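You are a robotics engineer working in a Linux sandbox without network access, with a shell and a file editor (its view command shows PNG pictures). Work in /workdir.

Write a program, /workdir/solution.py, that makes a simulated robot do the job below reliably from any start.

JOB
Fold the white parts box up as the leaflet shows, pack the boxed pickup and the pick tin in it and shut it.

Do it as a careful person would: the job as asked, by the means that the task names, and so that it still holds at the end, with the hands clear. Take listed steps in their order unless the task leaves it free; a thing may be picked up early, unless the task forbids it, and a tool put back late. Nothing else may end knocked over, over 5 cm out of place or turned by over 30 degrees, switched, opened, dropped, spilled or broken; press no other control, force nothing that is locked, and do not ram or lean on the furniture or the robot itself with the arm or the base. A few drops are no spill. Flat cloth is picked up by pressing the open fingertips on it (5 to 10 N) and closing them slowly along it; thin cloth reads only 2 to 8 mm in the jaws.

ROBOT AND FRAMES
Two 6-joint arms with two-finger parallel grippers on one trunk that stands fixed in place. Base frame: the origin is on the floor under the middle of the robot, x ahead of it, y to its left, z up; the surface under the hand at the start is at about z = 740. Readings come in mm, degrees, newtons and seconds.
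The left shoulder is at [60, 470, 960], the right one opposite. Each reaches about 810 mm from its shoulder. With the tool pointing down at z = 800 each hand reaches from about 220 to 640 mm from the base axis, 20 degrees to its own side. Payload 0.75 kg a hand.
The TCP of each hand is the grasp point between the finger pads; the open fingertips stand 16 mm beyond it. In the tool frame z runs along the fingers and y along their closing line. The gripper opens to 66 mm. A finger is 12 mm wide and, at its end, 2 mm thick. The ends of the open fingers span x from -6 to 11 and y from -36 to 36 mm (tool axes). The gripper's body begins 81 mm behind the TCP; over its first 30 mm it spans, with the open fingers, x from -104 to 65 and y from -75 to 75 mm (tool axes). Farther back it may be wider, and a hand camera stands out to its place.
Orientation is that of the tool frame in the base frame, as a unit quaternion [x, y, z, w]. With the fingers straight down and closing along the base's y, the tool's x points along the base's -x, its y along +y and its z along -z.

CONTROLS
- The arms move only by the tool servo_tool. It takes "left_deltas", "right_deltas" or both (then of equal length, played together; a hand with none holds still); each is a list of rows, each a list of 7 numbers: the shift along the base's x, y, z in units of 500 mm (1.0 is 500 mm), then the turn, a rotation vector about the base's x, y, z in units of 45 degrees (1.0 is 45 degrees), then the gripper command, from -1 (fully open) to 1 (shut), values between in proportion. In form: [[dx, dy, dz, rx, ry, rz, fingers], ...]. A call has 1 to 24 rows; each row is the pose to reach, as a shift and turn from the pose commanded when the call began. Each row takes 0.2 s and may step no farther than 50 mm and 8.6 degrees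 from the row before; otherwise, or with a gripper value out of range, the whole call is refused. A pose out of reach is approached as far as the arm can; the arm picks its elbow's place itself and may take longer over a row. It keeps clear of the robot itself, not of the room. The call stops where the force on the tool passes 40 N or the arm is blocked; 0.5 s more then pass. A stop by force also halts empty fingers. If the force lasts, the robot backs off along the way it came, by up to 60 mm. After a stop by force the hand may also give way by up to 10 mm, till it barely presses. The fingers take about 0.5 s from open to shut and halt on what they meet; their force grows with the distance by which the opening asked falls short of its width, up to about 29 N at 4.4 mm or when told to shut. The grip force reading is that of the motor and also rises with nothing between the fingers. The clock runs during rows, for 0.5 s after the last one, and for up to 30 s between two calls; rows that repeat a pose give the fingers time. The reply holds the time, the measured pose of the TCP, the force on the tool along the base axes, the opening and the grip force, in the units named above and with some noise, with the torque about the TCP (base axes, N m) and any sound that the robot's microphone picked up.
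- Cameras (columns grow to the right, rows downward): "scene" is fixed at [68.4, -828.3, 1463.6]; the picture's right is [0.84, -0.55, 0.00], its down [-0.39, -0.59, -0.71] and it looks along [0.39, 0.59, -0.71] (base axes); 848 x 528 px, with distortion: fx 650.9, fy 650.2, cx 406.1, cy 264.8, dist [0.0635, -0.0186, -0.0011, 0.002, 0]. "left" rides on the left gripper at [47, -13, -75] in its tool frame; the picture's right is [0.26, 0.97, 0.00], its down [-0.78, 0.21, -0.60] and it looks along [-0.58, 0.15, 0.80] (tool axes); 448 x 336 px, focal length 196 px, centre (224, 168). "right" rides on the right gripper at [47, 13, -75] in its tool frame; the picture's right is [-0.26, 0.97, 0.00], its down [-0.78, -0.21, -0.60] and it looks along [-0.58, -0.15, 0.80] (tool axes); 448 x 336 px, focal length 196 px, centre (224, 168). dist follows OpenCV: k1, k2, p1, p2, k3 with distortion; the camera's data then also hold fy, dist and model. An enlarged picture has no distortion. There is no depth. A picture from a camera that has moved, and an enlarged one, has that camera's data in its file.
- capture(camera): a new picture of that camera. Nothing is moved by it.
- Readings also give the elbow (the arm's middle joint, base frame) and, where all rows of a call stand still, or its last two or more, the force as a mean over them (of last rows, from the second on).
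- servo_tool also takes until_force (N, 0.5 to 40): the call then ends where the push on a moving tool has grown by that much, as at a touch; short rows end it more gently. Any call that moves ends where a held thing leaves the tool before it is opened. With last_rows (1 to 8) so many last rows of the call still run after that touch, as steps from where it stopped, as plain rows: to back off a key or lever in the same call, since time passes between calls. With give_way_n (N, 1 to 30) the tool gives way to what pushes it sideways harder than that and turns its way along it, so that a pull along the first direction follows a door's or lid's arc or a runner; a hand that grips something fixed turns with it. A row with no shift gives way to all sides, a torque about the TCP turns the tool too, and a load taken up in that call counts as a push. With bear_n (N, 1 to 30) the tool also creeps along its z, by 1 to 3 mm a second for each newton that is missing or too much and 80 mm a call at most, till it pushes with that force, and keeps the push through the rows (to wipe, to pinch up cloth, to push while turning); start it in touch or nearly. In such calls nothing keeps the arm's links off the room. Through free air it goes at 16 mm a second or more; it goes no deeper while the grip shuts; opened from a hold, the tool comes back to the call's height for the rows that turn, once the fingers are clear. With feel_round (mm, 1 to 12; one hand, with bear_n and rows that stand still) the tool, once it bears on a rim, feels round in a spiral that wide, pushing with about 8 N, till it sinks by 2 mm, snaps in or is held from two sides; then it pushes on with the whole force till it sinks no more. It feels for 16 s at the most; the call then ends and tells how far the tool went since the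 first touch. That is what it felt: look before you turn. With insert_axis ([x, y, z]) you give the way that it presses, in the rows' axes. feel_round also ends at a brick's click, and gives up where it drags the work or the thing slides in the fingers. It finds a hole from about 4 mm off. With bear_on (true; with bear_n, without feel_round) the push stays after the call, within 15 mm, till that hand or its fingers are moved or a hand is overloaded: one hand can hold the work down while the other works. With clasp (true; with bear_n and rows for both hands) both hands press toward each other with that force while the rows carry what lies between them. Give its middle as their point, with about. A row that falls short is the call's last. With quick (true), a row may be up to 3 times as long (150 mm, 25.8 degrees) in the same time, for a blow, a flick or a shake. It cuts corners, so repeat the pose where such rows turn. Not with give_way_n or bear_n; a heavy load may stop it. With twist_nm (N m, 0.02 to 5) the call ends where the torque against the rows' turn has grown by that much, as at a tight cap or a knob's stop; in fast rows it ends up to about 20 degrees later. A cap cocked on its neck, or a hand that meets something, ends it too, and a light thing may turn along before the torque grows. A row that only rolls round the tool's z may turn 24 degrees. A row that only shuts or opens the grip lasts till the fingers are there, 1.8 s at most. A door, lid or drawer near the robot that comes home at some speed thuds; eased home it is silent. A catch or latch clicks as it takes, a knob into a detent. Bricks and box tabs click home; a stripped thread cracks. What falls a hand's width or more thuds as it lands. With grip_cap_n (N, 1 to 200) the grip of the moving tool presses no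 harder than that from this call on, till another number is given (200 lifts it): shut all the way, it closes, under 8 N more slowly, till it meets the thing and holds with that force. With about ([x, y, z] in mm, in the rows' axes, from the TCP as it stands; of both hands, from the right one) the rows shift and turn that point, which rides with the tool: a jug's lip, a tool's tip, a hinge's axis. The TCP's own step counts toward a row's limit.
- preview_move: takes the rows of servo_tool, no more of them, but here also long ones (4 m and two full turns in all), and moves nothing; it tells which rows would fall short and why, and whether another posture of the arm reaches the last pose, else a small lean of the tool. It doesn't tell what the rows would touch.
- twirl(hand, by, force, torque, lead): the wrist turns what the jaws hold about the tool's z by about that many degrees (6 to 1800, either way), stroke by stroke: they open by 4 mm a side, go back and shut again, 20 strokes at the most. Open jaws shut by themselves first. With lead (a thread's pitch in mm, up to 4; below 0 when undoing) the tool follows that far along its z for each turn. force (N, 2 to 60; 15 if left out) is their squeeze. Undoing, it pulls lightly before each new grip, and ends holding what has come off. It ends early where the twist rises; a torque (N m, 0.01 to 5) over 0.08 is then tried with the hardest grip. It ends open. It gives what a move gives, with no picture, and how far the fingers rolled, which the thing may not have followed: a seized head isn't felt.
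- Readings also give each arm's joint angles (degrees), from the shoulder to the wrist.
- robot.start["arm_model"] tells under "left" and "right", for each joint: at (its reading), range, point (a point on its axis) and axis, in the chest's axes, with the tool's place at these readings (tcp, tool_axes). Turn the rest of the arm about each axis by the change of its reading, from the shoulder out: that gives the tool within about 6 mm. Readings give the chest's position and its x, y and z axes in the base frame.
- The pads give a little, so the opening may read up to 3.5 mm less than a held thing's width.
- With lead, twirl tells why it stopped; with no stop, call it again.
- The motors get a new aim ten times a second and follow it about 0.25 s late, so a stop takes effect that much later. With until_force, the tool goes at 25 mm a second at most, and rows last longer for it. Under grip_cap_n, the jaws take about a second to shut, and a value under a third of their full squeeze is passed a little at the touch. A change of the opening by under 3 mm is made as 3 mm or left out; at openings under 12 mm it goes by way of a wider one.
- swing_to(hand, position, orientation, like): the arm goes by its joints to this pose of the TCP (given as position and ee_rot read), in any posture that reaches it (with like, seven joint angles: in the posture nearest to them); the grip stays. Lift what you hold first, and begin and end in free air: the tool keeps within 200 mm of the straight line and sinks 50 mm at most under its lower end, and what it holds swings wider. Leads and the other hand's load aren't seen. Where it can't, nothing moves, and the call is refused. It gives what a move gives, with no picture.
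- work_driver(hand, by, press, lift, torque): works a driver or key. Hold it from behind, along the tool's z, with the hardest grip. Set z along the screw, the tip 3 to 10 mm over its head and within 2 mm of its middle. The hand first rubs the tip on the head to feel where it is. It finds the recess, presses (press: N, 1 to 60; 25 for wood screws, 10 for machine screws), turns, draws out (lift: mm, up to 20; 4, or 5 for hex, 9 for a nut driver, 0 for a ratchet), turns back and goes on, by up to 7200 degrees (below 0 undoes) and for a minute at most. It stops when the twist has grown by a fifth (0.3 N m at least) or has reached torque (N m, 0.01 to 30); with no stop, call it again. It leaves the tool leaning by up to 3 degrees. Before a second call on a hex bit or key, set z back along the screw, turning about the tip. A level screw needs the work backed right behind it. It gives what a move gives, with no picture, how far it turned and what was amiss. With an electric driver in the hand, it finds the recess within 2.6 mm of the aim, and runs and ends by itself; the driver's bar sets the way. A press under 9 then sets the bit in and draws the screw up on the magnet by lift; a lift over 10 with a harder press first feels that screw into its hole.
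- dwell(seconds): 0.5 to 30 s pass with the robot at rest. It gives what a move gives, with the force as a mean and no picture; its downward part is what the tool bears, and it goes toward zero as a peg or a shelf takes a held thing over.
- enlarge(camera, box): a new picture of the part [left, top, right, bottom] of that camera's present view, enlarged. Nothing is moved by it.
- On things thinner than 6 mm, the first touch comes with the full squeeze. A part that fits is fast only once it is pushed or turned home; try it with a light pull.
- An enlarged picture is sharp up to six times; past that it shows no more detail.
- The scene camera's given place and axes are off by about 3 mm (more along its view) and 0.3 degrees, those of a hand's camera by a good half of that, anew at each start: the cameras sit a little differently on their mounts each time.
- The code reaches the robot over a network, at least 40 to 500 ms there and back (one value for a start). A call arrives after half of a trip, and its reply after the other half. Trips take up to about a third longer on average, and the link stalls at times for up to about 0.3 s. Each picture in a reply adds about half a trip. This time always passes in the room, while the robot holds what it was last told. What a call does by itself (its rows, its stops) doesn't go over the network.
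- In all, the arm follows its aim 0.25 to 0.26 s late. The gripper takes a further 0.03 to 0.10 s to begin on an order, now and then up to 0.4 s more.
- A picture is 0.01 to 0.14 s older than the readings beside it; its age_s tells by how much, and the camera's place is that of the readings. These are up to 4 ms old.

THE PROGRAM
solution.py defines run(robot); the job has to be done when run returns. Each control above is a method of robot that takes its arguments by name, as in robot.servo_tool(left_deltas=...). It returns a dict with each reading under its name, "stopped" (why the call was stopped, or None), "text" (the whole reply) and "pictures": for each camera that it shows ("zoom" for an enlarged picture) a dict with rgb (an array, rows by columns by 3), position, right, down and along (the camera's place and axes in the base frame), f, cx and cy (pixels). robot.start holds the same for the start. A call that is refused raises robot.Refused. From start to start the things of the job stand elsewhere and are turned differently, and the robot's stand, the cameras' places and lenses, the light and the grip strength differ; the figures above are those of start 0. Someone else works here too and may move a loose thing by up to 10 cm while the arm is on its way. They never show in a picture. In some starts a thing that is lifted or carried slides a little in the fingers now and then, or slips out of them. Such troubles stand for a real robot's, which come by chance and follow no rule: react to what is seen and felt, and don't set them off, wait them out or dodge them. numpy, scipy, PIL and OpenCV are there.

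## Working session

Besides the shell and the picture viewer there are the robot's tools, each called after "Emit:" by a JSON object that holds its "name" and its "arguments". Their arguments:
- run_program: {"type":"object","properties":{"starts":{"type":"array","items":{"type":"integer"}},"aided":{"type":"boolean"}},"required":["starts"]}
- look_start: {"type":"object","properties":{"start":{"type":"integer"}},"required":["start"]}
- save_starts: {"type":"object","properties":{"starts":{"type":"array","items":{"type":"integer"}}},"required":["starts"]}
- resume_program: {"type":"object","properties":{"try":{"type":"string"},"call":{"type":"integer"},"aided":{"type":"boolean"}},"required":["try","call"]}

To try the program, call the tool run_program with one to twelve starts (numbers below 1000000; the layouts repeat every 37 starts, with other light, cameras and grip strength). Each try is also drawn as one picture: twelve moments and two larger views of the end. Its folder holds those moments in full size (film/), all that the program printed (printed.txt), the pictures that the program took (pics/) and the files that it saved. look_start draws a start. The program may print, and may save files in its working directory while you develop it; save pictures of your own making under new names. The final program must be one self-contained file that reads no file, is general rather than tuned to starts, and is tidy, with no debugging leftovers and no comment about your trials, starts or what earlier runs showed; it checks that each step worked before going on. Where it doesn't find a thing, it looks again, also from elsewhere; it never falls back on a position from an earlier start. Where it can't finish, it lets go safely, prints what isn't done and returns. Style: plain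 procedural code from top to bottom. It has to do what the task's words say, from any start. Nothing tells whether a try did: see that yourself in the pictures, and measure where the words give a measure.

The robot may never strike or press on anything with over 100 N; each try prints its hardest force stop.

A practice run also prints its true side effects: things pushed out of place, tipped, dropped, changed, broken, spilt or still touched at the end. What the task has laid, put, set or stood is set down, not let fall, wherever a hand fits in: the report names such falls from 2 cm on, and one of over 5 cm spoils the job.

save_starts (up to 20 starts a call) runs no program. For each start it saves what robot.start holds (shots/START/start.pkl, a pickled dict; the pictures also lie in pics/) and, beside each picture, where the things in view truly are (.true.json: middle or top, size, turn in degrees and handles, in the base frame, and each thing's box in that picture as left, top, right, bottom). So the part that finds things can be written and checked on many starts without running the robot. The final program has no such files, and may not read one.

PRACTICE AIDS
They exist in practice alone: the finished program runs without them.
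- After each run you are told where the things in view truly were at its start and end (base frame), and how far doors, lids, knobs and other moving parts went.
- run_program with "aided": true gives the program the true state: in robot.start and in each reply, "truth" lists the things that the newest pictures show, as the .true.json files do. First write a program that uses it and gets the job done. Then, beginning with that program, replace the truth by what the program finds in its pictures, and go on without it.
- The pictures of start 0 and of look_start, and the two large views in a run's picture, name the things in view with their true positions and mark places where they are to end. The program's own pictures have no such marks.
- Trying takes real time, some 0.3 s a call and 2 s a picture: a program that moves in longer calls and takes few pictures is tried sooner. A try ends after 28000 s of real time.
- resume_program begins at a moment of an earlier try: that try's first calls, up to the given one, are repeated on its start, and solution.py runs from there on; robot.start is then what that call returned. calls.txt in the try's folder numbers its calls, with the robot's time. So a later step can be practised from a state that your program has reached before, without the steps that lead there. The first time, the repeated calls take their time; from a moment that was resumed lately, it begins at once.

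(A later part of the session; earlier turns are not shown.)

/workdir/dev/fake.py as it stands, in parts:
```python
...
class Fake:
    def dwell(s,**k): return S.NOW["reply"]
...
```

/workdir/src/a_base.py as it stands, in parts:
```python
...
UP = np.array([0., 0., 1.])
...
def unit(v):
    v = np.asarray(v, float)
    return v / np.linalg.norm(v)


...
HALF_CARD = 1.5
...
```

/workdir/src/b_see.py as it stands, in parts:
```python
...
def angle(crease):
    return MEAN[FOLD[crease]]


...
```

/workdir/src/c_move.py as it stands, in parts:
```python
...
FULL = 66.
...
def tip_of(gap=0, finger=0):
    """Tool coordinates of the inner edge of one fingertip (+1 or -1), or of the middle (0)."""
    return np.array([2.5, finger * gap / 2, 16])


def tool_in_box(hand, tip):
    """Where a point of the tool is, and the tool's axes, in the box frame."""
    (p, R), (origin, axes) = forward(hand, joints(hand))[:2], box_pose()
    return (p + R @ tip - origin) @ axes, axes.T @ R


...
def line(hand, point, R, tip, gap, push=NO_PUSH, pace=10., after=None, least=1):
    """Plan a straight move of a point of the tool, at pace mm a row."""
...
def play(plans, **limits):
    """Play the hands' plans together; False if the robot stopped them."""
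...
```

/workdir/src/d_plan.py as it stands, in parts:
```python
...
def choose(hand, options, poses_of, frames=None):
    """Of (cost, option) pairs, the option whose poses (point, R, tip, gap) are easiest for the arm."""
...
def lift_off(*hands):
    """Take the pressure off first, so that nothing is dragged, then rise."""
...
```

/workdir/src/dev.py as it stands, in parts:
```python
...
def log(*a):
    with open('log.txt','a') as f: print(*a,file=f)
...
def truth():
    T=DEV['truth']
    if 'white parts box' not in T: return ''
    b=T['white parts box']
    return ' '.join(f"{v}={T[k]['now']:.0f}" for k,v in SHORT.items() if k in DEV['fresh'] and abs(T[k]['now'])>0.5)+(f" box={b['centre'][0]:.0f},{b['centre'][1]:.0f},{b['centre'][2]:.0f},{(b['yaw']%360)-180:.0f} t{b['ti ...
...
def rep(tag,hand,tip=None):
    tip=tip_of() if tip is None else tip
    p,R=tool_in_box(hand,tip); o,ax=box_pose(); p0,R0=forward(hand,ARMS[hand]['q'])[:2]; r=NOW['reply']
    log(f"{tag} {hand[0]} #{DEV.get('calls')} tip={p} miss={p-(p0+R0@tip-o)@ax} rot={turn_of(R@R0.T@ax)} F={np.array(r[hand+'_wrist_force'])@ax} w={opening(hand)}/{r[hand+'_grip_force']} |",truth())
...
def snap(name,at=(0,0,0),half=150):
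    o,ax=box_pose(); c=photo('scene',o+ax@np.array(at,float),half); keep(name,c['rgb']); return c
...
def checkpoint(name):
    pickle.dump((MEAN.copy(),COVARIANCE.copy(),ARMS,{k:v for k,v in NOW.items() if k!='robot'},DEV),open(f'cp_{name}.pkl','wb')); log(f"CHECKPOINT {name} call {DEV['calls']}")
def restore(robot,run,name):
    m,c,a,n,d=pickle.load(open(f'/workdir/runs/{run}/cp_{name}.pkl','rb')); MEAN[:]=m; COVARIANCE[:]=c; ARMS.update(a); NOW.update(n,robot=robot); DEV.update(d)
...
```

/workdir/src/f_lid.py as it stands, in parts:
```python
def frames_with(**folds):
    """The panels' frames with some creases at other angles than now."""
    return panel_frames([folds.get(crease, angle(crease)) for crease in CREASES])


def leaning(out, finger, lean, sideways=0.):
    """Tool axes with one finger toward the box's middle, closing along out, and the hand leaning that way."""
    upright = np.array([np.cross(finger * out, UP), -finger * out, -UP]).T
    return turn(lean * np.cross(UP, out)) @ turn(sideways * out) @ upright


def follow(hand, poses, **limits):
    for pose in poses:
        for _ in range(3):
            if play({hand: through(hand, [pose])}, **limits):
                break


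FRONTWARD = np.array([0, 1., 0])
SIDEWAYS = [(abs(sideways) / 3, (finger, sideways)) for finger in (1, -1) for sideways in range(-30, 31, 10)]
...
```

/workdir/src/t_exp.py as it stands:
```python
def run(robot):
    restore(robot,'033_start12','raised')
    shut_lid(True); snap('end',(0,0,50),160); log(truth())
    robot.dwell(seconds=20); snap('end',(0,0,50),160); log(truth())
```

```bash
cd /workdir; cat src/e_fold.py src/f_lid.py src/dev.py src/t_exp.py
```

```text
# ---------------------------------------------------------------- folding with one hand
# One fingertip presses on the card inside a crease. The other takes the panel by its cut edge,
# and the hand rolls about the first. Card springs back to about 0.6 of a fold, so it takes a
# few bites, and the last one folds the panel far over.

PINCHES = {     # crease: a point on it, the way out from it, the panel's width
    'far side': ((86.5, -15), (1, 0), 51.7), 'near side': ((-86.5, -15), (-1, 0), 51.7),
    'far wing': ((82.5, -222), (1, 0), 44.), 'near wing': ((-82.5, -222), (-1, 0), 44.),
    'flap': ((0, -287), (0, -1), 44.7), 'top': ((0, 132.5), (0, 1), 56.8)}


def bite(hand, crease, fold, overfold):
    """Take a panel that stands at the angle fold and roll it up; one that stands high is pressed to overfold."""
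    hinge, out, width = PINCHES[crease]
    out = np.r_[out, 0.]
    axis = np.cross(out, UP)
    reach, depth = width * cos(fold) + HALF_CARD * sin(fold), max(0, width * sin(fold) - 3)
    low = fold < 36
    spare = 5 if fold < 55 else 9
    inset = np.clip(FULL - spare - reach, 5, 8 if fold < 10 else 45)
    ROLL = min(42, np.degrees(np.arctan2(27, inset)))
    anchor = np.r_[hinge, 2 * HALF_CARD] - inset * out
    gap = min(FULL, inset + reach + spare)

    def sticking(roll):
        """The panel's angle while its edge stays on the finger where it was taken."""
        return roll + np.degrees(np.arcsin(min(.95, (depth + inset * sin(roll)) / width)))

    def span(roll, fold):
        """The opening at which the outer finger holds the panel at an angle."""
        if fold - roll < 90:
            return width * cos(fold - roll) + HALF_CARD * sin(fold - roll) + inset * cos(roll) - 3 * sin(roll)
        return (HALF_CARD + inset * sin(fold) + 3.3 * cos(fold)) / sin(fold - roll)

    def pose(option, roll, gap):
        finger, lean = option
        R = turn(roll * axis) @ turn(lean * out) @ np.array([np.cross(finger * out, UP), -finger * out, -UP]).T
        return anchor, R, tip_of(gap, finger) + [6 * finger * np.sign(lean), 0, 0], gap

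    def steps(option, stages, force, squeeze=0):
        return [step_at(hand, *pose(option, roll, gap)[:3], max(0, gap - squeeze), -force * UP) for roll, gap in stages]

    rolling = [(roll, span(roll, sticking(roll))) for roll in np.linspace(3, ROLL, 9)]
    options = [(abs(lean) / 3, (finger, lean)) for finger in (1, -1) for lean in range(-30, 31, 10)]
    option = choose(hand, options, lambda option: [pose(option, *stage) for stage in [(0, gap)] + rolling[2::2]])
    tilt = -2.8 if fold < 4 else 0
    touch_down(hand, *pose(option, tilt, gap), 17)
    rep('press', hand, pose(option, 0, gap)[2])  # DEV
    if low:
        play({hand: steps(option, [(tilt, inset + reach)], 17, FULL)}, grip_cap_n=8.5)
        log(f'  gripped {opening(hand)} expected {inset + reach:.1f}')  # DEV
        play({hand: steps(option, rolling, 17, FULL)})
    else:
        while -width * cos(overfold) > inset - 2 + (width * sin(overfold) - HALF_CARD) * sin(ROLL) / cos(ROLL):
            overfold -= 1
        last = span(ROLL, overfold)
        play({hand: steps(option, [(0, inset + reach)] + rolling, 17, 2)}, grip_cap_n=10)
        rep(f'rolled {rolling[-1][1]:.1f} {sticking(ROLL):.0f}', hand, pose(option, 0, opening(hand))[2])  # DEV
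        play({hand: steps(option, [(ROLL, gap) for gap in np.linspace(rolling[-1][1], last, 9)[1:]], 17, 2)}, grip_cap_n=18)
    rep(f'done inset {inset:.0f}', hand, pose(option, 0, opening(hand))[2])  # DEV
    gap = min(FULL, opening(hand) + 2)
    anchor, R = tool_in_box(hand, pose(option, 0, gap)[2])
    plan = [step_at(hand, anchor, R, pose(option, 0, gap)[2], gap, -5 * UP)
            for gap in np.linspace(gap, FULL, 2 + int((FULL - gap) / 7))[1:]]
    tip = pose(option, 0, FULL)[2]
    plan = line(hand, anchor + 3 * UP, R, tip, FULL, after=plan + plan[-1:])
    play({hand: line(hand, anchor - 45 * R[:, 2] + 45 * UP, R, tip, FULL, pace=20, after=plan)})


def fold_up(hand, crease, goal, overfold):
    """Bite after bite, till the panel rests at the goal's angle or higher."""
    for _ in range(7):
        fold = angle(crease) + (angle('inner') if crease == 'top' else 0)
        if fold >= goal:
            return
        low, high = (385, 420) if crease.startswith('near') else (350, 400)
        if not low <= MEAN[0] <= high:
            slide(np.array([(low + high) / 2, -100, MEAN[2]]), {'right': [(0, -30)]})
            sync()
        bite(hand, crease, fold, overfold)
        sync(hand)
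    log(f'the {crease} does not stay up')


def slide(goal, spots):
    """Press fingertips on spots of the blank and slide it to a place (x, y, turn); turning takes both hands."""
    start = MEAN[PLACE].copy()
    shift, spin = np.r_[goal[:2] - start[:2], 0] @ turn(0, 0, start[2]), goal[2] - start[2]
    holds = {hand: hold_down(hand, own, 9, shift, spin) for hand, own in spots.items()}
    count = int(max(2, (np.linalg.norm(shift) + 4 * abs(spin)) / 8))
    plans = {}
    for hand, (point, R) in holds.items():
        path = [turn(0, 0, part * spin) @ point + part * shift for part in np.linspace(0, 1, count + 1)]
        plans[hand] = [step_at(hand, b, R, lowest_tip(R), 0, 4 * unit(b - a) - 9 * UP) for a, b in zip(path, path[1:])]
        plans[hand].append(step_at(hand, path[-1], R, lowest_tip(R), 0, -9 * UP))
    play(plans)
    lift_off(*holds)
    MEAN[PLACE] = goal


# ---------------------------------------------------------------- folding with both hands

def fold_ear(hand, side, end):
    """Low down, the outer finger sweeps an ear in; then the inner one pinches it flat to the side wall."""
    s, e = (1 if side == 'far' else -1), (1 if end == 'front' else -1)
    inward, onward = np.array([-s, 0, 0.]), np.array([0, e, 0.])
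    fold = angle(f'{side} {end} ear')

    def pose(option, outer, fold, gap, force=0.):
        """One finger's corner on the ear's outer face; the inner one has the other outside the wall."""
        finger, lean = option
        along, across = sin(fold) * inward + cos(fold) * onward, cos(fold) * inward - sin(fold) * onward
        point = np.array([s * 86.5, e * 79, 8.5 + 15 * sin(lean)]) + 44 * along - HALF_CARD * across
        gap += 0 if outer else 44 * sin(fold)
        R = turn((4 if outer else -4) * np.cross(inward, UP)) @ turn(lean * np.cross(UP, onward)) @ np.array(
            [np.cross(finger * inward, UP), -finger * inward, -UP]).T
        tip = tip_of(gap, finger if outer else -finger) - [6 * np.sign(onward @ R[:, 0]), 0, 0]
        return point, R, tip, gap, force * across

    sweep = [(True, min(fold, 0) - 24, 44), (True, 0, 36, .5)] + [(True, fold, 30, 1.2) for fold in range(20, 101, 20)]
    sweep += [(True, fold, 30) for fold in (80, 55, 30)]
    pinch = [(False, max(fold, 50) - 25, 17)] + [(False, fold, 9, 1) for fold in (60, 80, 100)]
    pinch += [(False, 120, 6), (False, 140, 4), (False, 158, 2), (False, 175, 0), (False, 176, 0), (False, 177, 0)]
    pinch += [(False, 150, 8), (False, 120, 12), (False, 95, 14), (False, 70, 15)]
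    strokes = [sweep, pinch] if fold < 30 else [pinch]
    options = [(abs(lean - 20) / 2, (finger, lean)) for finger in (1, -1) for lean in (12, 20, 28)]
    option = choose(hand, options, lambda option: [pose(option, *stage)[:4] for stroke in strokes for stage in stroke[::3]])
    for stroke in strokes:
        poses = [pose(option, *stage) for stage in stroke]
        fly(hand, *poses[0][:4], height=75)
        for part in (poses[1:4], poses[4:7], poses[7:10]):
            play({hand: through(hand, part)}, grip_cap_n=15); rep('ear', hand, part[-1][2])
        if poses[10:]: play({hand: through(hand, poses[10:])})
    play({hand: rise(hand, 85)})


def fold_front(hand):
    """A fingertip raises the front wall and rolls the inner wall over it, while the other backs the front."""
    out = np.array([0, 1., 0])

    def pose(option, folds, along, force=0., off=0.):
        finger, sideways = option
        axes, shift = panel_frames(np.r_[folds, np.zeros(11)])['inner']
        point = axes @ [0, 139.5 + along, -HALF_CARD] + shift + off * out
        across, up = 83.1 - point[1], point[2] - 14
        if folds[0] < 90:
            lean, gap = np.interp(folds[0], [0, 60], [42, 55]), np.interp(folds[0], [15, 75], [0, FULL])
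        else:
            lean, gap = np.clip(np.degrees(np.arctan2(up, across)), 0, 55), min(FULL, np.hypot(up, across))
        R = turn(-lean, 0, 0) @ turn(0, sideways, 0) @ np.array([np.cross(finger * out, UP), -finger * out, -UP]).T
        return point, R, tip_of(gap, finger), gap, force * axes[:, 2]

    now = (0, angle('top'), angle('inner'))
    stages = [(now, 36, 0, 32), (now, 36, .5, 8)] + [((front, 28, 24), 36, 1.2) for front in range(15, 76, 15)]
    stages += [((90, 38, 26), 37, 2), ((90, 54, 30), 38, 2), ((90, 68, 34), 39, 2), ((90, 78, 42), 41, 1), ((90, 84, 52), 43), ((90, 86, 64), 44)]
    stages += [((90, 80, 81), 44), ((90, 66, 104), 44), ((90, 58, 121), 44)]
    options = [(abs(sideways) / 3, (finger, sideways)) for finger in (1, -1) for sideways in (-20, -10, 0, 10, 20)]
    option = choose(hand, options, lambda option: [pose(option, *stage)[:4] for stage in stages[::3]])
    poses = [pose(option, *stage) for stage in stages]
    fly(hand, *poses[0][:4])
    for p, stage in zip(poses[1:], stages[1:]):
        for _ in range(3):
            if play({hand: through(hand, [p])}, grip_cap_n=200): break
        if stage[0][0] == 90: rep(f'front {stage}', hand, p[2])
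    point, R, tip, gap, _ = poses[-1]
    point = point + 4.5 * out
    play({hand: line(hand, point, R, tip_of(), 0, least=5)}); rep('pinch', hand); snap('front', (0, 90, 20), 110); checkpoint('pinched')
    play({hand: line(hand, point, turn(-25, 0, 0) @ R, tip_of(), 0, least=5)}); rep('roll', hand)
    play({hand: line(hand, point, R, tip_of(), 0, least=5)}); rep('back', hand)
    play({hand: line(hand, point, R, tip_of(), 30, least=3)}); rep('open', hand)
    play({hand: rise(hand, 90)})


def frames_with(**folds):
    """The panels' frames with some creases at other angles than now."""
    return panel_frames([folds.get(crease, angle(crease)) for crease in CREASES])


def leaning(out, finger, lean, sideways=0.):
    """Tool axes with one finger toward the box's middle, closing along out, and the hand leaning that way."""
    upright = np.array([np.cross(finger * out, UP), -finger * out, -UP]).T
    return turn(lean * np.cross(UP, out)) @ turn(sideways * out) @ upright


def follow(hand, poses, **limits):
    for pose in poses:
        for _ in range(3):
            if play({hand: through(hand, [pose])}, **limits):
                break


FRONTWARD = np.array([0, 1., 0])
SIDEWAYS = [(abs(sideways) / 3, (finger, sideways)) for finger in (1, -1) for sideways in range(-30, 31, 10)]


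def raise_lid(hand):
    """Take the flap by its faces and swing the lid up, far enough for it to stay off the bench."""
    fold = angle('flap')
    swing = 135 - (fold - 12)

    def pose(option, part, gap, away=0.):
        axes, shift = frames_with(back=.6 * part * swing, lid=.4 * part * swing, flap=fold - 12 * part)['flap']
        R = leaning(-FRONTWARD, option[0], 90 - fold - part * (swing - 12), option[1])
        return axes @ [0, -303 - away, 0] + shift, R, tip_of(), gap, NO_PUSH

    option = choose(hand, SIDEWAYS, lambda option: [pose(option, part, 30)[:4] for part in (0, .25, .5, .75, 1)])
    fly(hand, *pose(option, 0, 36, 40)[:4])
    play({hand: through(hand, [pose(option, 0, 36)])})
    play({hand: through(hand, [pose(option, 0, 0)])}, grip_cap_n=14); rep('grip', hand)
    for part in (.33, .67, 1):
        play({hand: through(hand, [pose(option, part - .16, 0), pose(option, part, 0)], 10)}); rep('swing', hand)
    play({hand: through(hand, [pose(option, part, 0) for part in (.85, .7, .55, .4)], 10)}); rep('back', hand)
    play({hand: through(hand, [pose(option, .4, 40), pose(option, .4, 40, 60)], 10)}); rep('free', hand)


def shut_lid(skip=False):
    """The right hand pushes the lid over and backs the rear wall; the left holds the box, then tucks the flap in."""
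    def push(option, back, lid, along, force=0., off=0.):
        axes, shift = frames_with(back=back, lid=lid)['lid']
        point = axes @ [0, -134 - along, -HALF_CARD] + shift - off * FRONTWARD
        across, up = point[1] + 83.1, point[2] - 30
        if back < 90:
            lean, gap = 52, np.interp(back, [45, 75], [0, FULL])
        else:
            lean, gap = min(55, np.degrees(np.arctan2(up, across))), min(FULL, np.hypot(up, across))
        return point, leaning(-FRONTWARD, option[0], lean, option[1]), tip_of(gap, option[0]), gap, force * axes[:, 2]

    def tuck(option, lid, flap, along, force=0., off=0.):
        axes, shift = frames_with(back=90, lid=lid, flap=flap)['flap']
        point = axes @ [0, -287 - along, -HALF_CARD - off] + shift
        return point, leaning(FRONTWARD, option[0], 45, option[1]), tip_of(0, option[0]), 0, force * axes[:, 2]

    def hold(option, up=0., force=0.):
        R = leaning(FRONTWARD, option[0], 42, option[1])
        return np.array([0, 77.5, 54.5 + up]), R, lowest_tip(R), 0, -force * (UP + .17 * FRONTWARD)

    fold = angle('flap')
    left = choose('left', SIDEWAYS, lambda option: [hold(option)[:4], tuck(option, 56, 110, 28)[:4]])
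    if not skip:
      touch_down('left', *hold(left)[:4], 12)
      play({'left': through('left', [hold(left, 0, 15)])}); rep('hold', 'left')
      raise_lid('right'); sync(); checkpoint('raised')
    now = angle('back'), angle('lid')
    stages = [(*now, 138, 0, 45), (*now, 138, 0, 10), (35, 18, 134, .5), (50, 22, 115, .7), (64, 25, 90, 1), (78, 28, 62, 1.3),
              (90, 32, 46, 2), (90, 44, 42, 2), (90, 56, 42, 2)]
    right = choose('right', SIDEWAYS, lambda option: [push(option, *stage)[:4] for stage in stages[::2] + [(90, 90, 42)]], frames_with(back=90, lid=90))
    fly('right', *push(right, *stages[0])[:4], height=150)
    for stage in stages[1:]:
        follow('right', [push(right, *stage)]); rep(f'push {stage}', 'right', push(right, *stage)[2])
    snap('lid', (0, 0, 50), 160); checkpoint('over')
    lift_off('left')
    follow('left', [tuck(left, 56, fold, 44, 0, 35), tuck(left, 56, fold, 28, 0, 12)]); rep('ready', 'left')
    for flap in np.linspace(fold, 112, 4)[1:]:
        follow('left', [tuck(left, 56, flap, 28, 2)]); rep(f'tuck {flap:.0f}', 'left')
    for lid, along in ((64, 27), (71, 24), (78, 19)):
        play({'left': through('left', [tuck(left, lid, 110, along, 2)]), 'right': through('right', [push(right, 90, lid, 42, 2)])}); rep(f'down {lid}', 'left')
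    snap('lid', (0, 0, 50), 160)
    follow('left', [tuck(left, 78, 110, 19, 0, 45)]); rep('away', 'left')
    follow('right', [push(right, 90, 85, 42, 4), push(right, 90, 91, 42, 8)]); rep('shut', 'right')
    R = leaning(FRONTWARD, left[0], 20, left[1])
    touch_down('left', np.array([0, 58, 55.5]), R, lowest_tip(R), 0, 12); rep('pressed', 'left'); snap('lid', (0, 0, 50), 160)
    follow('right', [push(right, 90, 91, 42), push(right, 90, 60, 42, 0, 30)]); rep('right off', 'right')
    lift_off('left'); rep('left off', 'left')
    park(*HANDS, height=170)
import pickle, time
from PIL import Image
np.set_printoptions(precision=1,suppress=True,linewidth=220)
DEV=dict(truth={},n=0,fresh=set())
def log(*a):
    with open('log.txt','a') as f: print(*a,file=f)
TRUE={'left side':'far side','right side':'near side','left front ear':'far front ear','right front ear':'near front ear','left back ear':'far back ear','right back ear':'near back ear','front wall':'front','wall top':'top','inner wall':'inner','back wall':'back','lid':'lid','left lid wing':'far wing','right lid wing':'near wing','lid flap':'flap'}
SHORT=dict(zip(TRUE.values(),'Sf Sn Eff Efn Ebf Ebn F T I B L Wf Wn P'.split()))
def note(r):
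    DEV['calls']=DEV.get('calls',0)+1
    if 'truth' in r: DEV['fresh']=set()
    for t in r.get('truth',[]):
        k=t['name'].replace('white parts box ',''); k=TRUE.get(k,k); DEV['truth'][k]=t; DEV['fresh'].add(k)
    if r.get('stopped'): log('   STOP',r['stopped'][:200])
    if 'left_position' in r:
        for l in r['text'].split('\n'):
            if l.strip() and not l.startswith(('left_','right_','time','chest','left joints','right joints','stop','truth')): log('   >>',l[:250])
def truth():
    T=DEV['truth']
    if 'white parts box' not in T: return ''
    b=T['white parts box']
    return ' '.join(f"{v}={T[k]['now']:.0f}" for k,v in SHORT.items() if k in DEV['fresh'] and abs(T[k]['now'])>0.5)+(f" box={b['centre'][0]:.0f},{b['centre'][1]:.0f},{b['centre'][2]:.0f},{(b['yaw']%360)-180:.0f} t{b['tilt']}" if 'white parts box' in DEV['fresh'] else '')
def belief():
    sd=np.sqrt(np.diag(COVARIANCE))
    return ' '.join(f"{v}={angle(k):.0f}"+(f"~{sd[FOLD[k]]:.0f}" if sd[FOLD[k]]>1.5 else '') for k,v in SHORT.items() if abs(angle(k))>1)+f" box={MEAN[0]:.1f},{MEAN[1]:.1f},{MEAN[2]:.1f}"
def rep(tag,hand,tip=None):
    tip=tip_of() if tip is None else tip
    p,R=tool_in_box(hand,tip); o,ax=box_pose(); p0,R0=forward(hand,ARMS[hand]['q'])[:2]; r=NOW['reply']
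    log(f"{tag} {hand[0]} #{DEV.get('calls')} tip={p} miss={p-(p0+R0@tip-o)@ax} rot={turn_of(R@R0.T@ax)} F={np.array(r[hand+'_wrist_force'])@ax} w={opening(hand)}/{r[hand+'_grip_force']} |",truth())
def keep(name,im):
    DEV['n']+=1; Image.fromarray(im).save(f"s{DEV['n']:03d}_{name}.png")
def show_fit(c,x,shown,good):
    k=2 if c['rgb'].shape[1]<500 else 1; im=cv2.resize(np.ascontiguousarray(c['rgb']),None,fx=k,fy=k,interpolation=cv2.INTER_CUBIC)
    if len(shown):
        eye,R,fr=view_of(c,x); at=pixels(c,(edge_points(eye,fr)[0][shown]-eye)@R)
        for p,g in zip(at,good): cv2.circle(im,tuple(int(v) for v in np.round((p+.5)*k-.5)),1,(0,255,0) if g else (255,0,0),-1)
    keep(c['camera'],im); old=MEAN.copy(); MEAN[:]=x
    log(f"  look{DEV['n']} {c['camera'][0]} {good.sum()}/{len(shown)} {belief()} || {truth()}"); MEAN[:]=old
    pickle.dump((dict((k,v) for k,v in c.items() if k not in('grey','free')),old,COVARIANCE.copy(),NOW['mount'],dict(DEV['truth'])),open(f"p{DEV['n']:03d}.pkl",'wb'))
def snap(name,at=(0,0,0),half=150):
    o,ax=box_pose(); c=photo('scene',o+ax@np.array(at,float),half); keep(name,c['rgb']); return c
def from_truth():
    note(NOW['robot'].start); DEV['calls']=0; b=DEV['truth']['white parts box']; MEAN[:3]=b['centre'][0],b['centre'][1],b['yaw']%360-180
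import os
def checkpoint(name):
    pickle.dump((MEAN.copy(),COVARIANCE.copy(),ARMS,{k:v for k,v in NOW.items() if k!='robot'},DEV),open(f'cp_{name}.pkl','wb')); log(f"CHECKPOINT {name} call {DEV['calls']}")
def restore(robot,run,name):
    m,c,a,n,d=pickle.load(open(f'/workdir/runs/{run}/cp_{name}.pkl','rb')); MEAN[:]=m; COVARIANCE[:]=c; ARMS.update(a); NOW.update(n,robot=robot); DEV.update(d)
def felt(hand,tip):
    q=joints(hand); qc=inverse(hand,*ARMS[hand]['command'])+MEAN[ERRORS[hand][:6]]; sag,fr=sag_and_friction(hand,q,ARMS[hand]['torque'])
    lead=qc+sag+ARMS[hand]['sag']-q-fr*ARMS[hand]['way']; p,R,ax,pts=forward(hand,q); J=np.cross(ax,p+R@tip-pts)/1000
    w=1/(STIFFNESS*(fr+.08)); return np.linalg.lstsq(J*w[:,None],lead*STIFFNESS*w,rcond=None)[0]@box_pose()[1]
def true_place():
    T=DEV['truth']; L=dict(zip(('far side','near side','front','back'),((86.5,0),(-86.5,0),(0,81.6),(0,-81.6))))
    ks=[k for k in L if k in DEV['fresh'] and not DEV.get('stale')]
    if len(ks)<3: b=T['white parts box']; return np.array([b['centre'][0],b['centre'][1],b['yaw']%360-180.])
    A=np.array([L[k] for k in ks]); B=np.array([T[k]['pivot'][:2] for k in ks]); a=A-A.mean(0); b=B-B.mean(0)
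    th=np.degrees(np.arctan2((a[:,0]*b[:,1]-a[:,1]*b[:,0]).sum(),(a*b).sum()))
    return np.r_[B.mean(0)-turn(0,0,th)[:2,:2]@A.mean(0),th]
def sync(hand=None):
    c=photo('scene',box_pose()[0]+[0,-70,0],230); DEV['fresh']|=set(DEV['truth'])&set(CREASES) if DEV.get('stale') else set()
    if 'offset' not in DEV: DEV['offset']=MEAN[:3]-true_place(); log('offset',DEV['offset'])
    expect(PLACE,true_place()+DEV['offset'],[2,2,1])
    for k in CREASES:
        if k in DEV['fresh']: expect(FOLD[k],DEV['truth'][k]['now'],1.)
    look(c,share=.4)
    if hand: look(photo(hand),share=.5)
def probe(hand,poses):
    p0,R0=ARMS[hand]['command']
    r=NOW['robot'].preview_move(**{hand+'_deltas':[[*map(float,(p-p0)/500),*map(float,turn_of(R@R0.T)/45),-1.] for p,R in poses]}); DEV['calls']+=1
    return r['text']
def run(robot):
    restore(robot,'033_start12','raised')
    shut_lid(True); snap('end',(0,0,50),160); log(truth())
    robot.dwell(seconds=20); snap('end',(0,0,50),160); log(truth())
```

```bash
cd /workdir; cat runs/034_start12/log.txt | cut -c1-260; ls runs/034_start12; cat dev/mk.sh dev/lg.sh dev/dry.py dev/why.py dev/fake.py; ls runs/027_start12 | head -30
```

```text
  choose left margin 24 cost 0.0 #10
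  choose right margin 24 cost 0.0 #3
push (np.float64(25.482463431302648), np.float64(3.6852821897182966), 138, 0, 10) r #436 tip=[  -0.8 -260.9   88.6] miss=[-0.8 -0.8 -1.4] rot=[0.  0.4 0.1] F=[-3.5 -1.9  1. ] w=0.0/0.1 | Sf=90 Sn=90 Ebf=94 Ebn=97 F=90 T=90 I=90 B=25 L=4 Wf=96 Wn=96 P=57 box=39
push (35, 18, 134, 0.5) r #437 tip=[  -0.1 -205.2  140.3] miss=[-0.1  1.2  2.6] rot=[ 0.4  0.  -0.4] F=[ 0.6 -0.2 -2. ] w=0.0/0.1 | Sf=90 Sn=90 Ebf=94 Ebn=97 F=90 T=90 I=89 B=45 L=7 Wf=96 Wn=96 P=57 box=399,11,742,3 t0
push (50, 22, 115, 0.7) r #438 tip=[  -1.  -151.   153.2] miss=[-1.   1.3  2.6] rot=[0.9 0.1 0. ] F=[-2.8 -2.3  2.2] w=11.2/0.1 | Sf=90 Sn=90 Ebf=94 Ebn=97 F=90 T=90 I=89 B=60 L=10 Wf=96 Wn=96 P=57 box=399,11,741,3 t0
push (64, 25, 90, 1) r #439 tip=[  -1.8 -105.8  142.3] miss=[-1.8  1.9  3.7] rot=[ 0.7 -0.1  0.3] F=[-3.8 -2.4  1. ] w=42.2/0.0 | Sf=90 Sn=90 Ebf=93 Ebn=97 F=90 T=90 I=89 B=75 L=12 Wf=96 Wn=96 P=57 box=399,11,742,3 t0
push (78, 28, 62, 1.3) r #440 tip=[ -1.4 -74.  115.7] miss=[-1.4  2.8  2.9] rot=[ 1.1  0.2 -0. ] F=[-2.8 -2.8  0.9] w=65.6/0.1 | Sf=90 Sn=90 Ebf=93 Ebn=97 F=90 T=90 I=89 B=90 L=11 Wf=96 Wn=96 P=57 box=399,11,742,3 t0
push (90, 32, 46, 2) r #441 tip=[  1.8 -58.5  97.1] miss=[ 1.8 -0.   3.4] rot=[ 0.6 -0.1 -0.3] F=[-1.7 -4.   4.7] w=66.0/0.3 | Sf=90 Sn=90 Ebf=96 Ebn=97 F=90 T=90 I=89 B=91 L=30 Wf=96 Wn=96 P=57 box=399,11,741,3 t0
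push (90, 44, 42, 2) r #442 tip=[  1.7 -51.5  90.5] miss=[1.7 2.  5.4] rot=[ 1.1  0.  -0. ] F=[-1.2 -2.6  4.2] w=63.2/1.3 | Sf=90 Sn=90 Ebf=96 Ebn=97 F=90 T=90 I=89 B=91 L=41 Wf=96 Wn=96 P=57 box=399,11,741,3 t0
push (90, 56, 42, 2) r #443 tip=[  2.  -48.4  81.5] miss=[ 2.  -0.8  2.8] rot=[ 0.5  0.2 -0.3] F=[-3.9 -5.1  5.3] w=61.2/2.3 | Sf=90 Sn=90 Ebf=96 Ebn=97 F=90 T=90 I=89 B=91 L=52 Wf=96 Wn=96 P=57 box=399,11,741,3 t0
CHECKPOINT over call 444
ready l #447 tip=[ -0.6  77.3 140.3] miss=[-0.6  1.  -1. ] rot=[ 0.4  0.4 -0.1] F=[-3.   2.9  0.8] w=0.0/23.6 | Sf=90 Sn=90 Ebf=97 Ebn=97 F=89 T=90 I=89 B=91 L=51 Wf=96 Wn=96 P=57 box=397,15,741,3 t0
tuck 75 l #448 tip=[ -0.2  68.7 121.5] miss=[-0.2  1.3 -0.8] rot=[0.5 0.3 0.1] F=[-2.8  3.8  1.4] w=0.0/23.5 | Sf=90 Efn=90 Ebf=95 Ebn=97 F=89 T=90 I=89 B=91 L=52 Wf=96 Wn=96 P=84 box=397,15,741,3 t0
tuck 93 l #449 tip=[ -0.3  62.3 115.6] miss=[-0.3  1.5 -0.5] rot=[0.4 0.3 0. ] F=[-2.3  3.9  3.1] w=0.0/23.2 | Sf=90 Efn=90 Ebf=95 Ebn=97 F=89 T=90 I=89 B=91 L=52 Wf=96 Wn=96 P=99 box=397,15,741,3 t0
tuck 112 l #450 tip=[  1.4  54.2 112.5] miss=[1.4 1.7 0.1] rot=[0.3 0.6 0.3] F=[-1.9  5.1  1.6] w=0.0/23.7 | Sf=90 Efn=90 Ebf=95 Ebn=97 F=89 T=90 I=89 B=91 L=52 Wf=96 Wn=96 P=113 box=397,15,741,3 t0
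down 64 l #451 tip=[-1.1 58.4 95.2] miss=[-1.1 -1.9  0.9] rot=[0.  0.1 0. ] F=[0.7 1.3 1.1] w=0.0/23.7 | Sf=90 Efn=90 Ebf=95 Ebn=97 F=89 T=90 I=89 B=88 L=60 Wf=96 Wn=96 P=112 box=397,15,741,3 t0
down 71 l #452 tip=[-1.5 62.5 81. ] miss=[-1.5 -1.6  1.3] rot=[0.  0.1 0.1] F=[-0.2  1.5  1.8] w=0.0/23.0 | Sf=90 Efn=90 Ebf=95 Ebn=97 F=89 T=90 I=89 B=88 L=66 Wf=96 Wn=96 P=113 box=397,15,741,3 t0
down 78 l #453 tip=[-1.3 64.3 67.3] miss=[-1.3 -2.6  0.6] rot=[ 0.3  0.1 -0.1] F=[1.7 2.3 2.1] w=0.0/23.0 | Sf=90 Efn=90 Ebf=95 Ebn=97 F=89 T=90 I=89 B=90 L=70 Wf=96 Wn=96 P=115 box=398,15,741,3 t0
away l #455 tip=[  0.8 111.   60.7] miss=[ 0.8 -0.5  0.3] rot=[ 0.4 -0.1 -0. ] F=[ 3.9 -2.4 -2.8] w=0.0/23.5 | Sf=90 Efn=90 Ebf=95 Ebn=97 F=89 T=90 I=89 B=91 L=68 Wf=96 Wn=96 P=66 box=398,15,741,3 t0
shut r #457 tip=[ -0.6 -60.5  46. ] miss=[-0.6  0.8  3.6] rot=[ 0.7 -0.5  0. ] F=[-1.9 -1.4  8.4] w=50.7/2.1 | Sf=90 Efn=90 Ebf=95 Ebn=97 F=90 T=90 I=89 B=89 L=85 Wf=96 Wn=96 P=47 box=396,14,741,2 t0
pressed l #461 tip=[-0.5 56.7 54.3] miss=[-0.5  0.6 -1.9] rot=[ 0.5 -0.4 -0.3] F=[ 3.9 -5.2  9.7] w=0.0/23.4 | Sf=90 Efn=90 Ebf=91 Ebn=91 F=89 T=90 I=89 B=88 L=92 Wf=96 Wn=96 P=-32 box=395,15,741,2 t0
right off r #464 tip=[ -0.4 -86.5  59.5] miss=[-0.4  2.9  2.4] rot=[0.9 0.1 0.2] F=[0.8 0.1 1.4] w=46.6/0.0 | Sf=90 Efn=90 Ebf=90 Ebn=90 F=89 T=90 I=89 B=88 L=93 Wf=96 Wn=96 P=-42 box=395,17,741,3 t0
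left off l #465 tip=[-0.4 57.7 64.4] miss=[ 0.8 -1.  -0.4] rot=[-0.3 -0.2  0.6] F=[-0.1  0.2 -2.3] w=0.0/23.5 | Sf=90 Efn=90 Ebf=90 Ebn=90 F=89 T=90 I=89 B=87 L=89 Wf=96 Wn=96 P=-6 box=395,17,741,3 t0
Efn=90 F=89 T=90 I=89 box=394,48,741,0 t0
Efn=90 F=89 T=90 I=89 box=394,48,741,0 t0
calls.txt
cp_over.pkl
film
film.png
log.txt
pics
printed.txt
s081_lid.png
s082_lid.png
s083_lid.png
s084_end.png
s085_end.png
solution.py
cd /workdir
cat src/[a-s]_*.py src/dev.py ${1:-src/t_exp.py} > solution.py
python3 -c "import ast;ast.parse(open('solution.py').read())"
d=$(sh /workdir/dev/last.sh); echo $d; grep -v ' look.* [rl] ' $d/log.txt | sed 's/rot=\[[^]]*\]//; s/  */ /g' | grep -v "${2:-choose}" | sed -E "s/ (${3:-XX})=-?[0-9]+(~[0-9]+)?//g" | cut -c1-${1:-210}
exec(open('/workdir/dev/fake.py').read())
S.sync=lambda *a:None; S.checkpoint=lambda *a:None; S.rep=lambda *a:None; S.snap=lambda *a:None
S.run(Fake())
exec(open('/workdir/dev/fake.py').read())
from solution import *
def parts(hand,q,gap,frames=None):
    if q is None: return 'unreachable'
    limits = dict(q1=2 * (67 - q[1]), q2=q[2] - 28, q4l=q[4] - 10, q4h=2 * (122 - q[4]), q3=110 - abs(q[3]), q5=172 - abs(q[5]))
    balls, radii = hand_balls(hand, q, gap)
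    other = HANDS[hand == 'left']
    others, other_radii = hand_balls(other, ARMS[other]['q'], ARMS[other]['gap'])
    limits['apart'] = (np.linalg.norm(balls[:, None] - others, axis=2) - radii[:, None] - other_radii).min() - 10
    plate = np.linalg.norm(np.maximum(balls[:, [0, 2]] - ROBOT_PLATE, 0), axis=1)
    origin, axes = box_pose()
    body = (balls[:-6] - origin) @ axes
    card = np.minimum(card_distance(body, frames or panel_frames(MEAN[3:17])), body[:, 2]) - radii[:-6]
    limits.update(plate=(plate - radii).min(), card=card.min() + 5, leaf=(leaflet_distance(balls) - radii).min())
    return ' '.join(f'{k}={v:.0f}' for k,v in sorted(limits.items(),key=lambda kv:kv[1])[:2])
_choose=S.choose
def choose2(hand, options, poses_of, frames=None):
    sc=sorted([(min(25, *(ease(hand, solve(hand, *pose[:3]), pose[3], frames) for pose in poses_of(o)))-c,i) for i,(c,o) in enumerate(options)])[::-1]
    for s,i in sc[:int(os.environ.get('TOP',2))]:
        o=options[i][1]; print('   ',hand,f'#{i} score {s:.0f}',o if len(str(o))<30 else '',[parts(hand,solve(hand,*p[:3]),p[3],frames) for p in poses_of(o)])
    return _choose(hand,options,poses_of,frames)
S.choose=choose2
S.sync=lambda *a:None; S.checkpoint=lambda *a:None; S.rep=lambda *a:None; S.snap=lambda *a:None
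if __name__=='__main__': S.run(Fake())
import sys,os,types
sys.path.insert(0,'/workdir'); os.makedirs('/tmp/fk',exist_ok=True); os.chdir('/tmp/fk')
import solution as S, numpy as np
from scipy.spatial.transform import Rotation
class Fake:
    def dwell(s,**k): return S.NOW["reply"]
    verbose=False
    def servo_tool(s,**k):
        r=dict(S.NOW['reply'],stopped=None,text=''); r.pop('truth',None)
        for h in S.HANDS:
            if h+'_deltas' in k:
                if s.verbose: print(h,'\n',np.array(k[h+'_deltas'])*[500,500,500,45,45,45,33])
                p,R=S.forward(h,S.ARMS[h]['q']-S.MEAN[S.ERRORS[h][:6]])[:2]
                r[h+'_position']=p; r[h+'_ee_rot']=Rotation.from_matrix(R).as_quat(); r[h+'_gripper_width']=S.ARMS[h]['gap']
                if s.verbose: print('q',S.ARMS[h]['q'])
        return r
S.log=lambda *a:print(*a)
calls.txt
cp_flatsides.pkl
film
film.png
log.txt
p043.pkl
p045.pkl
p046.pkl
pics
printed.txt
s042_flat.png
s043_scene.png
s044_flat.png
s045_scene.png
s046_scene.png
solution.py
```

View /workdir/start0/pics/000_scene.png

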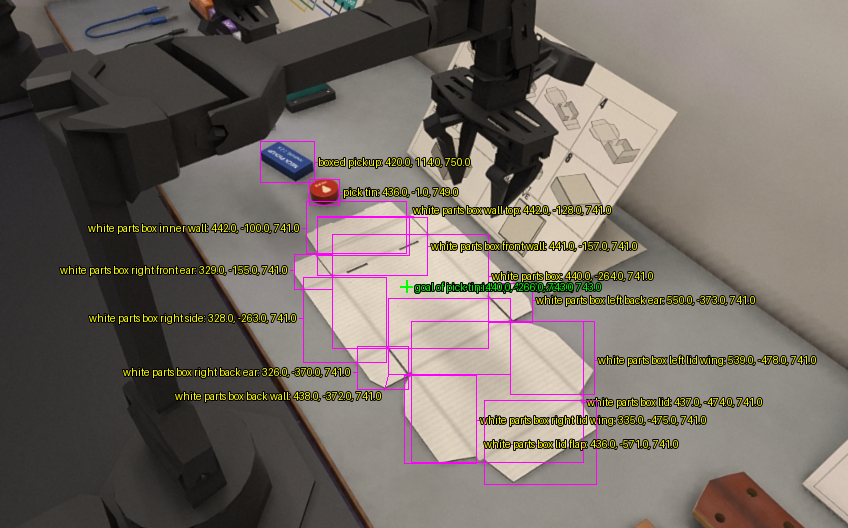

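```bash
cd /workdir; sed -n '/^def flatten/,$p' runs/027_start12/solution.py | head -60; grep -n "^def " runs/027_start12/solution.py | tail -5; cat runs/027_start12/log.txt | cut -c1-220 | head -50
```

```text
def flatten(hand, side, folds):
    s = 1 if side == 'far' else -1
    inward = np.array([-s, 0, 0.])
    def pose(option, fold, force):
        along, across = -cos(fold) * inward + sin(fold) * UP, sin(fold) * inward + cos(fold) * UP
        return np.array([s * 86.5, -15, HALF_CARD]) + 43 * along - HALF_CARD * across, option, tip_of(), 0, force * across
    options = [(abs(lean) / 3 + abs(back) / 3, turn(lean, 0, 0) @ turn(0, back, 0) @ turn(0, 0, yaw) @ DOWN) for lean in (0, 12, 24) for back in (0, -12) for yaw in (90, -90)]
    option = choose(hand, options, lambda option: [pose(option, fold, 0)[:4] for fold in (55, 170)])
    fly(hand, *pose(option, 52, 0)[:4])
    play({hand: through(hand, [pose(option, fold, force) for fold, force in ((70, 0), (90, .5), (110, 1.5), (130, 2.5))])}); rep('130', hand)
    for fold, force in folds:
        play({hand: through(hand, [pose(option, fold, force)])}); rep(f'{fold} {force}', hand)
    snap('flat', (s*60, 0, 0), 150)
    play({hand: through(hand, [pose(option, fold, force) for fold, force in ((150, 2), (130, 1), (110, 0), (90, 0), (65, 0))])}); rep('back', hand)
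    play({hand: rise(hand, 85)}); rep('up', hand)
def run(robot):
    restore(robot,'024_start12','sides')
    hold_down('left',[(0,160)],15,gap=FULL)
    flatten('right','far',((145,4),(152,6),(158,9),(162,12),(166,16),(170,20))); sync()
    flatten('right','near',((145,4),(152,6),(158,9),(162,12))); sync()
    lift_off('left'); park(*HANDS); sync(); checkpoint('flatsides')
911:def true_place():
918:def sync(hand=None):
926:def probe(hand,poses):
930:def flatten(hand, side, folds):
945:def run(robot):
  choose left margin 25 cost 0.2 #25
  choose right margin 25 cost 0.0 #1
130 r #158 tip=[ 62.8 -15.6  35.7] miss=[ 2.8 -0.6  0.3] rot=[ 0.1  0.5 -0.6] F=[ 7.   3.  -0.6] w=0.0/23.6 | Sf=129 Sn=82 Eff=-1 Efn=-7 Ebn=-7 box=375,-88,741,2 t0
145 4 r #159 tip=[ 58.1 -15.4  31.9] miss=[ 6.  -0.4  4.5] rot=[ 0.5 -0.1 -1.2] F=[7.  3.3 2.6] w=0.0/23.8 | Sf=137 Sn=82 Eff=-2 Efn=-7 Ebf=-2 Ebn=-7 box=375,-88,741,2 t0
152 6 r #160 tip=[ 56.6 -15.   29.9] miss=[7.3 0.  6.9] rot=[ 0.4  0.1 -1.2] F=[ 1.6 -2.4 13.7] w=0.0/23.3 | Sf=140 Sn=82 Eff=-6 Efn=-7 Ebf=-6 Ebn=-7 box=375,-88,741,1 t0
158 9 r #161 tip=[ 55.2 -15.   27.9] miss=[8.  0.  8.9] rot=[ 0.7 -0.1 -1.4] F=[ 2.2 -3.5 17.1] w=0.0/23.8 | Sf=143 Sn=82 Eff=-12 Efn=-7 Ebf=-13 Ebn=-7 box=375,-88,741,1 t0
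162 12 r #162 tip=[ 54.  -14.9  26.2] miss=[ 7.9  0.1 10. ] rot=[ 0.7  0.1 -1.3] F=[ 3.2 -2.  23.8] w=0.0/23.1 | Sf=146 Sn=82 Eff=-20 Efn=-7 Ebf=-20 Ebn=-7 box=375,-88,741,1 t0
166 16 r #163 tip=[ 52.6 -14.9  24.8] miss=[ 7.5  0.1 11.4] rot=[ 0.8  0.2 -1.3] F=[ 4.4 -2.6 24.9] w=0.0/23.6 | Sf=149 Sn=82 Eff=-26 Efn=-7 Ebf=-27 Ebn=-7 box=375,-88,741,1 t0
170 20 r #164 tip=[ 51.8 -14.7  23. ] miss=[ 7.4  0.3 12.5] rot=[ 0.8  0.2 -1.4] F=[ 1.4 -3.6 31. ] w=0.0/23.0 | Sf=151 Sn=82 Eff=-35 Efn=-7 Ebf=-35 Ebn=-7 box=375,-88,741,1 t0
back r #166 tip=[107.7 -16.4  40.5] miss=[ 1.7 -1.4  0.7] rot=[ 0.  -0.2 -0.1] F=[-5.1 -3.   0.8] w=0.0/23.4 | Sf=88 Sn=82 Eff=-20 Efn=-7 Ebf=-20 Ebn=-7 box=375,-88,742,1 t0
up r #167 tip=[108.2 -18.2  87.8] miss=[ 0.5 -1.8  2.8] rot=[ 0.1 -0.1  0.2] F=[ 1.1  1.1 -2.4] w=0.0/23.3 | Sf=88 Sn=82 Eff=-20 Efn=-7 Ebf=-20 Ebn=-7 box=375,-88,742,1 t0
  look43 s 317/479 Sf=87 Sn=81 Eff=-20 Efn=-7 Ebf=-20 Ebn=-7 box=377.4,-91.1,1.5 || Sf=88 Sn=82 Eff=-20 Efn=-7 Ebf=-20 Ebn=-7 box=375,-88,742,1 t0
  choose right margin 24 cost 0.0 #0
130 r #171 tip=[-58.9 -15.   36.1] miss=[ 1.1 -0.   0.7] rot=[ 0.  -0.1  0.4] F=[-3.  -2.3  1.9] w=0.0/23.1 | Sf=88 Sn=133 Eff=-20 Efn=-7 Ebf=-20 Ebn=-7 box=375,-88,741,2 t0
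145 4 r #172 tip=[-52.9 -14.8  30.6] miss=[-0.7  0.2  3.2] rot=[ 0.2 -0.2  0.6] F=[-7.8 -6.3 10.4] w=0.0/23.2 | Sf=88 Sn=143 Eff=-20 Efn=-12 Ebf=-20 Ebn=-12 box=375,-87,741,2 t0
152 6 r #173 tip=[-50.2 -14.9  28.1] miss=[-1.   0.1  5.1] rot=[ 0.1 -0.4  0.6] F=[-11.8  -9.7  17.9] w=0.0/23.5 | Sf=88 Sn=147 Eff=-20 Efn=-20 Ebf=-20 Ebn=-20 box=376,-87,741,2 t0
158 9 r #174 tip=[-48.3 -14.4  26. ] miss=[-1.1  0.6  7. ] rot=[ 0.2 -0.6  1. ] F=[-11.3  -8.   22.8] w=0.0/23.8 | Sf=88 Sn=150 Eff=-20 Efn=-28 Ebf=-20 Ebn=-28 box=376,-87,741,2 t0
162 12 r #175 tip=[-47.4 -14.7  24.6] miss=[-1.3  0.3  8.4] rot=[ 0.2 -0.6  1. ] F=[-12.2  -8.3  24.5] w=0.0/23.9 | Sf=88 Sn=152 Eff=-20 Efn=-36 Ebf=-20 Ebn=-36 box=376,-87,741,2 t0
back r #177 tip=[-106.   -14.8   40.9] miss=[0.  0.2 1.1] rot=[ 0.2  0.2 -0.3] F=[ 2.5  3.6 -1.9] w=0.0/23.1 | Sf=88 Sn=88 Eff=-20 Efn=-20 Ebf=-20 Ebn=-20 box=376,-87,742,2 t0
up r #178 tip=[-106.6  -14.9   86. ] miss=[-0.6 -0.1  1. ] rot=[ 0.4 -0.2 -0.5] F=[-0.1  0.7 -2.6] w=0.0/23.3 | Sf=88 Sn=88 Eff=-20 Efn=-20 Ebf=-20 Ebn=-20 box=376,-87,742,2 t0
  look45 s 320/371 Sf=87 Sn=88 Eff=-20 Efn=-20 Ebf=-20 Ebn=-20 box=379.3,-90.3,1.9 || Sf=88 Sn=88 Eff=-20 Efn=-20 Ebf=-20 Ebn=-20 box=376,-87,742,2 t0
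  look46 s 369/407 Sf=87 Sn=88 Eff=-20 Efn=-20 Ebf=-20 Ebn=-20 box=379.5,-90.4,1.8 || Ebn=-20 box=377,-87,742,2 t0
CHECKPOINT flatsides call 182
```

```bash
cd /workdir; python3 - <<'E'
import re
s=open('src/f_lid.py').read()
a=s.index("    lift_off('left')\n    follow('left', [tuck(left, 56, fold, 44")
s=s[:a]+'''    tuck_flap()


def tuck_flap():
    """One fingertip bends the flap under, the other bears on the lid, and together they bring it down."""
    fold = angle('flap')

    def tuck(option, lid, flap, along, force=0., off=0.):
        frames = frames_with(back=90, lid=lid, flap=flap)
        axes, shift = frames['flap']
        point = axes @ [0, -287 - along, -HALF_CARD - off] + shift
        corner = axes @ [0, -287, 0] + shift - point
        across, top = unit([0, -1, 1]), -frames['lid'][0][:, 2]
        gap = max(corner @ across + 2, (corner @ top + HALF_CARD) / (across @ top)) if flap > 100 else 34
        return point, leaning(FRONTWARD, option[0], 45, option[1]), tip_of(gap, -option[0]), gap, force * axes[:, 2]

    def press(option, lid, lean, gap, force=0., off=0.):
        axes, shift = frames_with(back=90, lid=lid)['lid']
        point = axes @ [0, -270, -HALF_CARD - off] + shift
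        return point, leaning(FRONTWARD, option[0], lean, option[1]), tip_of(gap, option[0]), gap, force * axes[:, 2]

    left = choose('left', SIDEWAYS, lambda option: [tuck(option, 54, 110, 28)[:4], tuck(option, 82, 105, 16)[:4], press(option, 90, 20, FULL)[:4]])
    lift_off('left')
    follow('left', [tuck(left, 54, fold, 44, 0, 35), tuck(left, 54, fold, 28, 0, 12)]); rep('ready', 'left')
    for flap in np.linspace(fold, 108, 4)[1:]:
        follow('left', [tuck(left, 54, flap, 28, 2)]); rep(f'tuck {flap:.0f}', 'left')
    for lid, along in ((62, 27), (70, 25), (76, 21), (82, 15)):
        follow('left', [tuck(left, lid, 106, along, 2)]); rep(f'down {lid}', 'left')
    snap('lid', (0, 0, 50), 160)
    for stage in ((82, 25, 32, 1), (82, 20, FULL, 1), (86, 20, FULL, 3), (90, 20, FULL, 6), (90, 20, FULL, 12)):
        follow('left', [press(left, *stage)]); rep(f'press {stage}', 'left')
    snap('lid', (0, 0, 50), 160); checkpoint('shut')
    point, R = tool_in_box('right', tip_of())
    play({'right': line('right', point - 50 * R[:, 2] + 30 * UP, R, tip_of(), FULL)}); rep('right off', 'right')
    lift_off('left'); rep('left off', 'left')
    follow('left', [press(left, 90, 20, FULL, 0, 60)]); rep('left off', 'left')
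    snap('lid', (0, 0, 50), 160)
'''
open('src/f_lid.py','w').write(s)
open('src/t_exp.py','w').write('''def run(robot):
    restore(robot,'034_start12','over')
    tuck_flap(); log(truth())
    robot.dwell(seconds=20); snap('end',(0,0,50),160); log(truth())
''')
E
sh dev/mk.sh; python3 dev/dry.py
```

```text
  choose left margin 25 cost 0.0 #10
Sf=90 Efn=90 Ebf=96 Ebn=97 F=90 T=90 I=89 B=91 L=52 Wf=96 Wn=96 P=57 box=399,11,741,3 t0
Sf=90 Efn=90 Ebf=96 Ebn=97 F=90 T=90 I=89 B=91 L=52 Wf=96 Wn=96 P=57 box=399,11,741,3 t0
```

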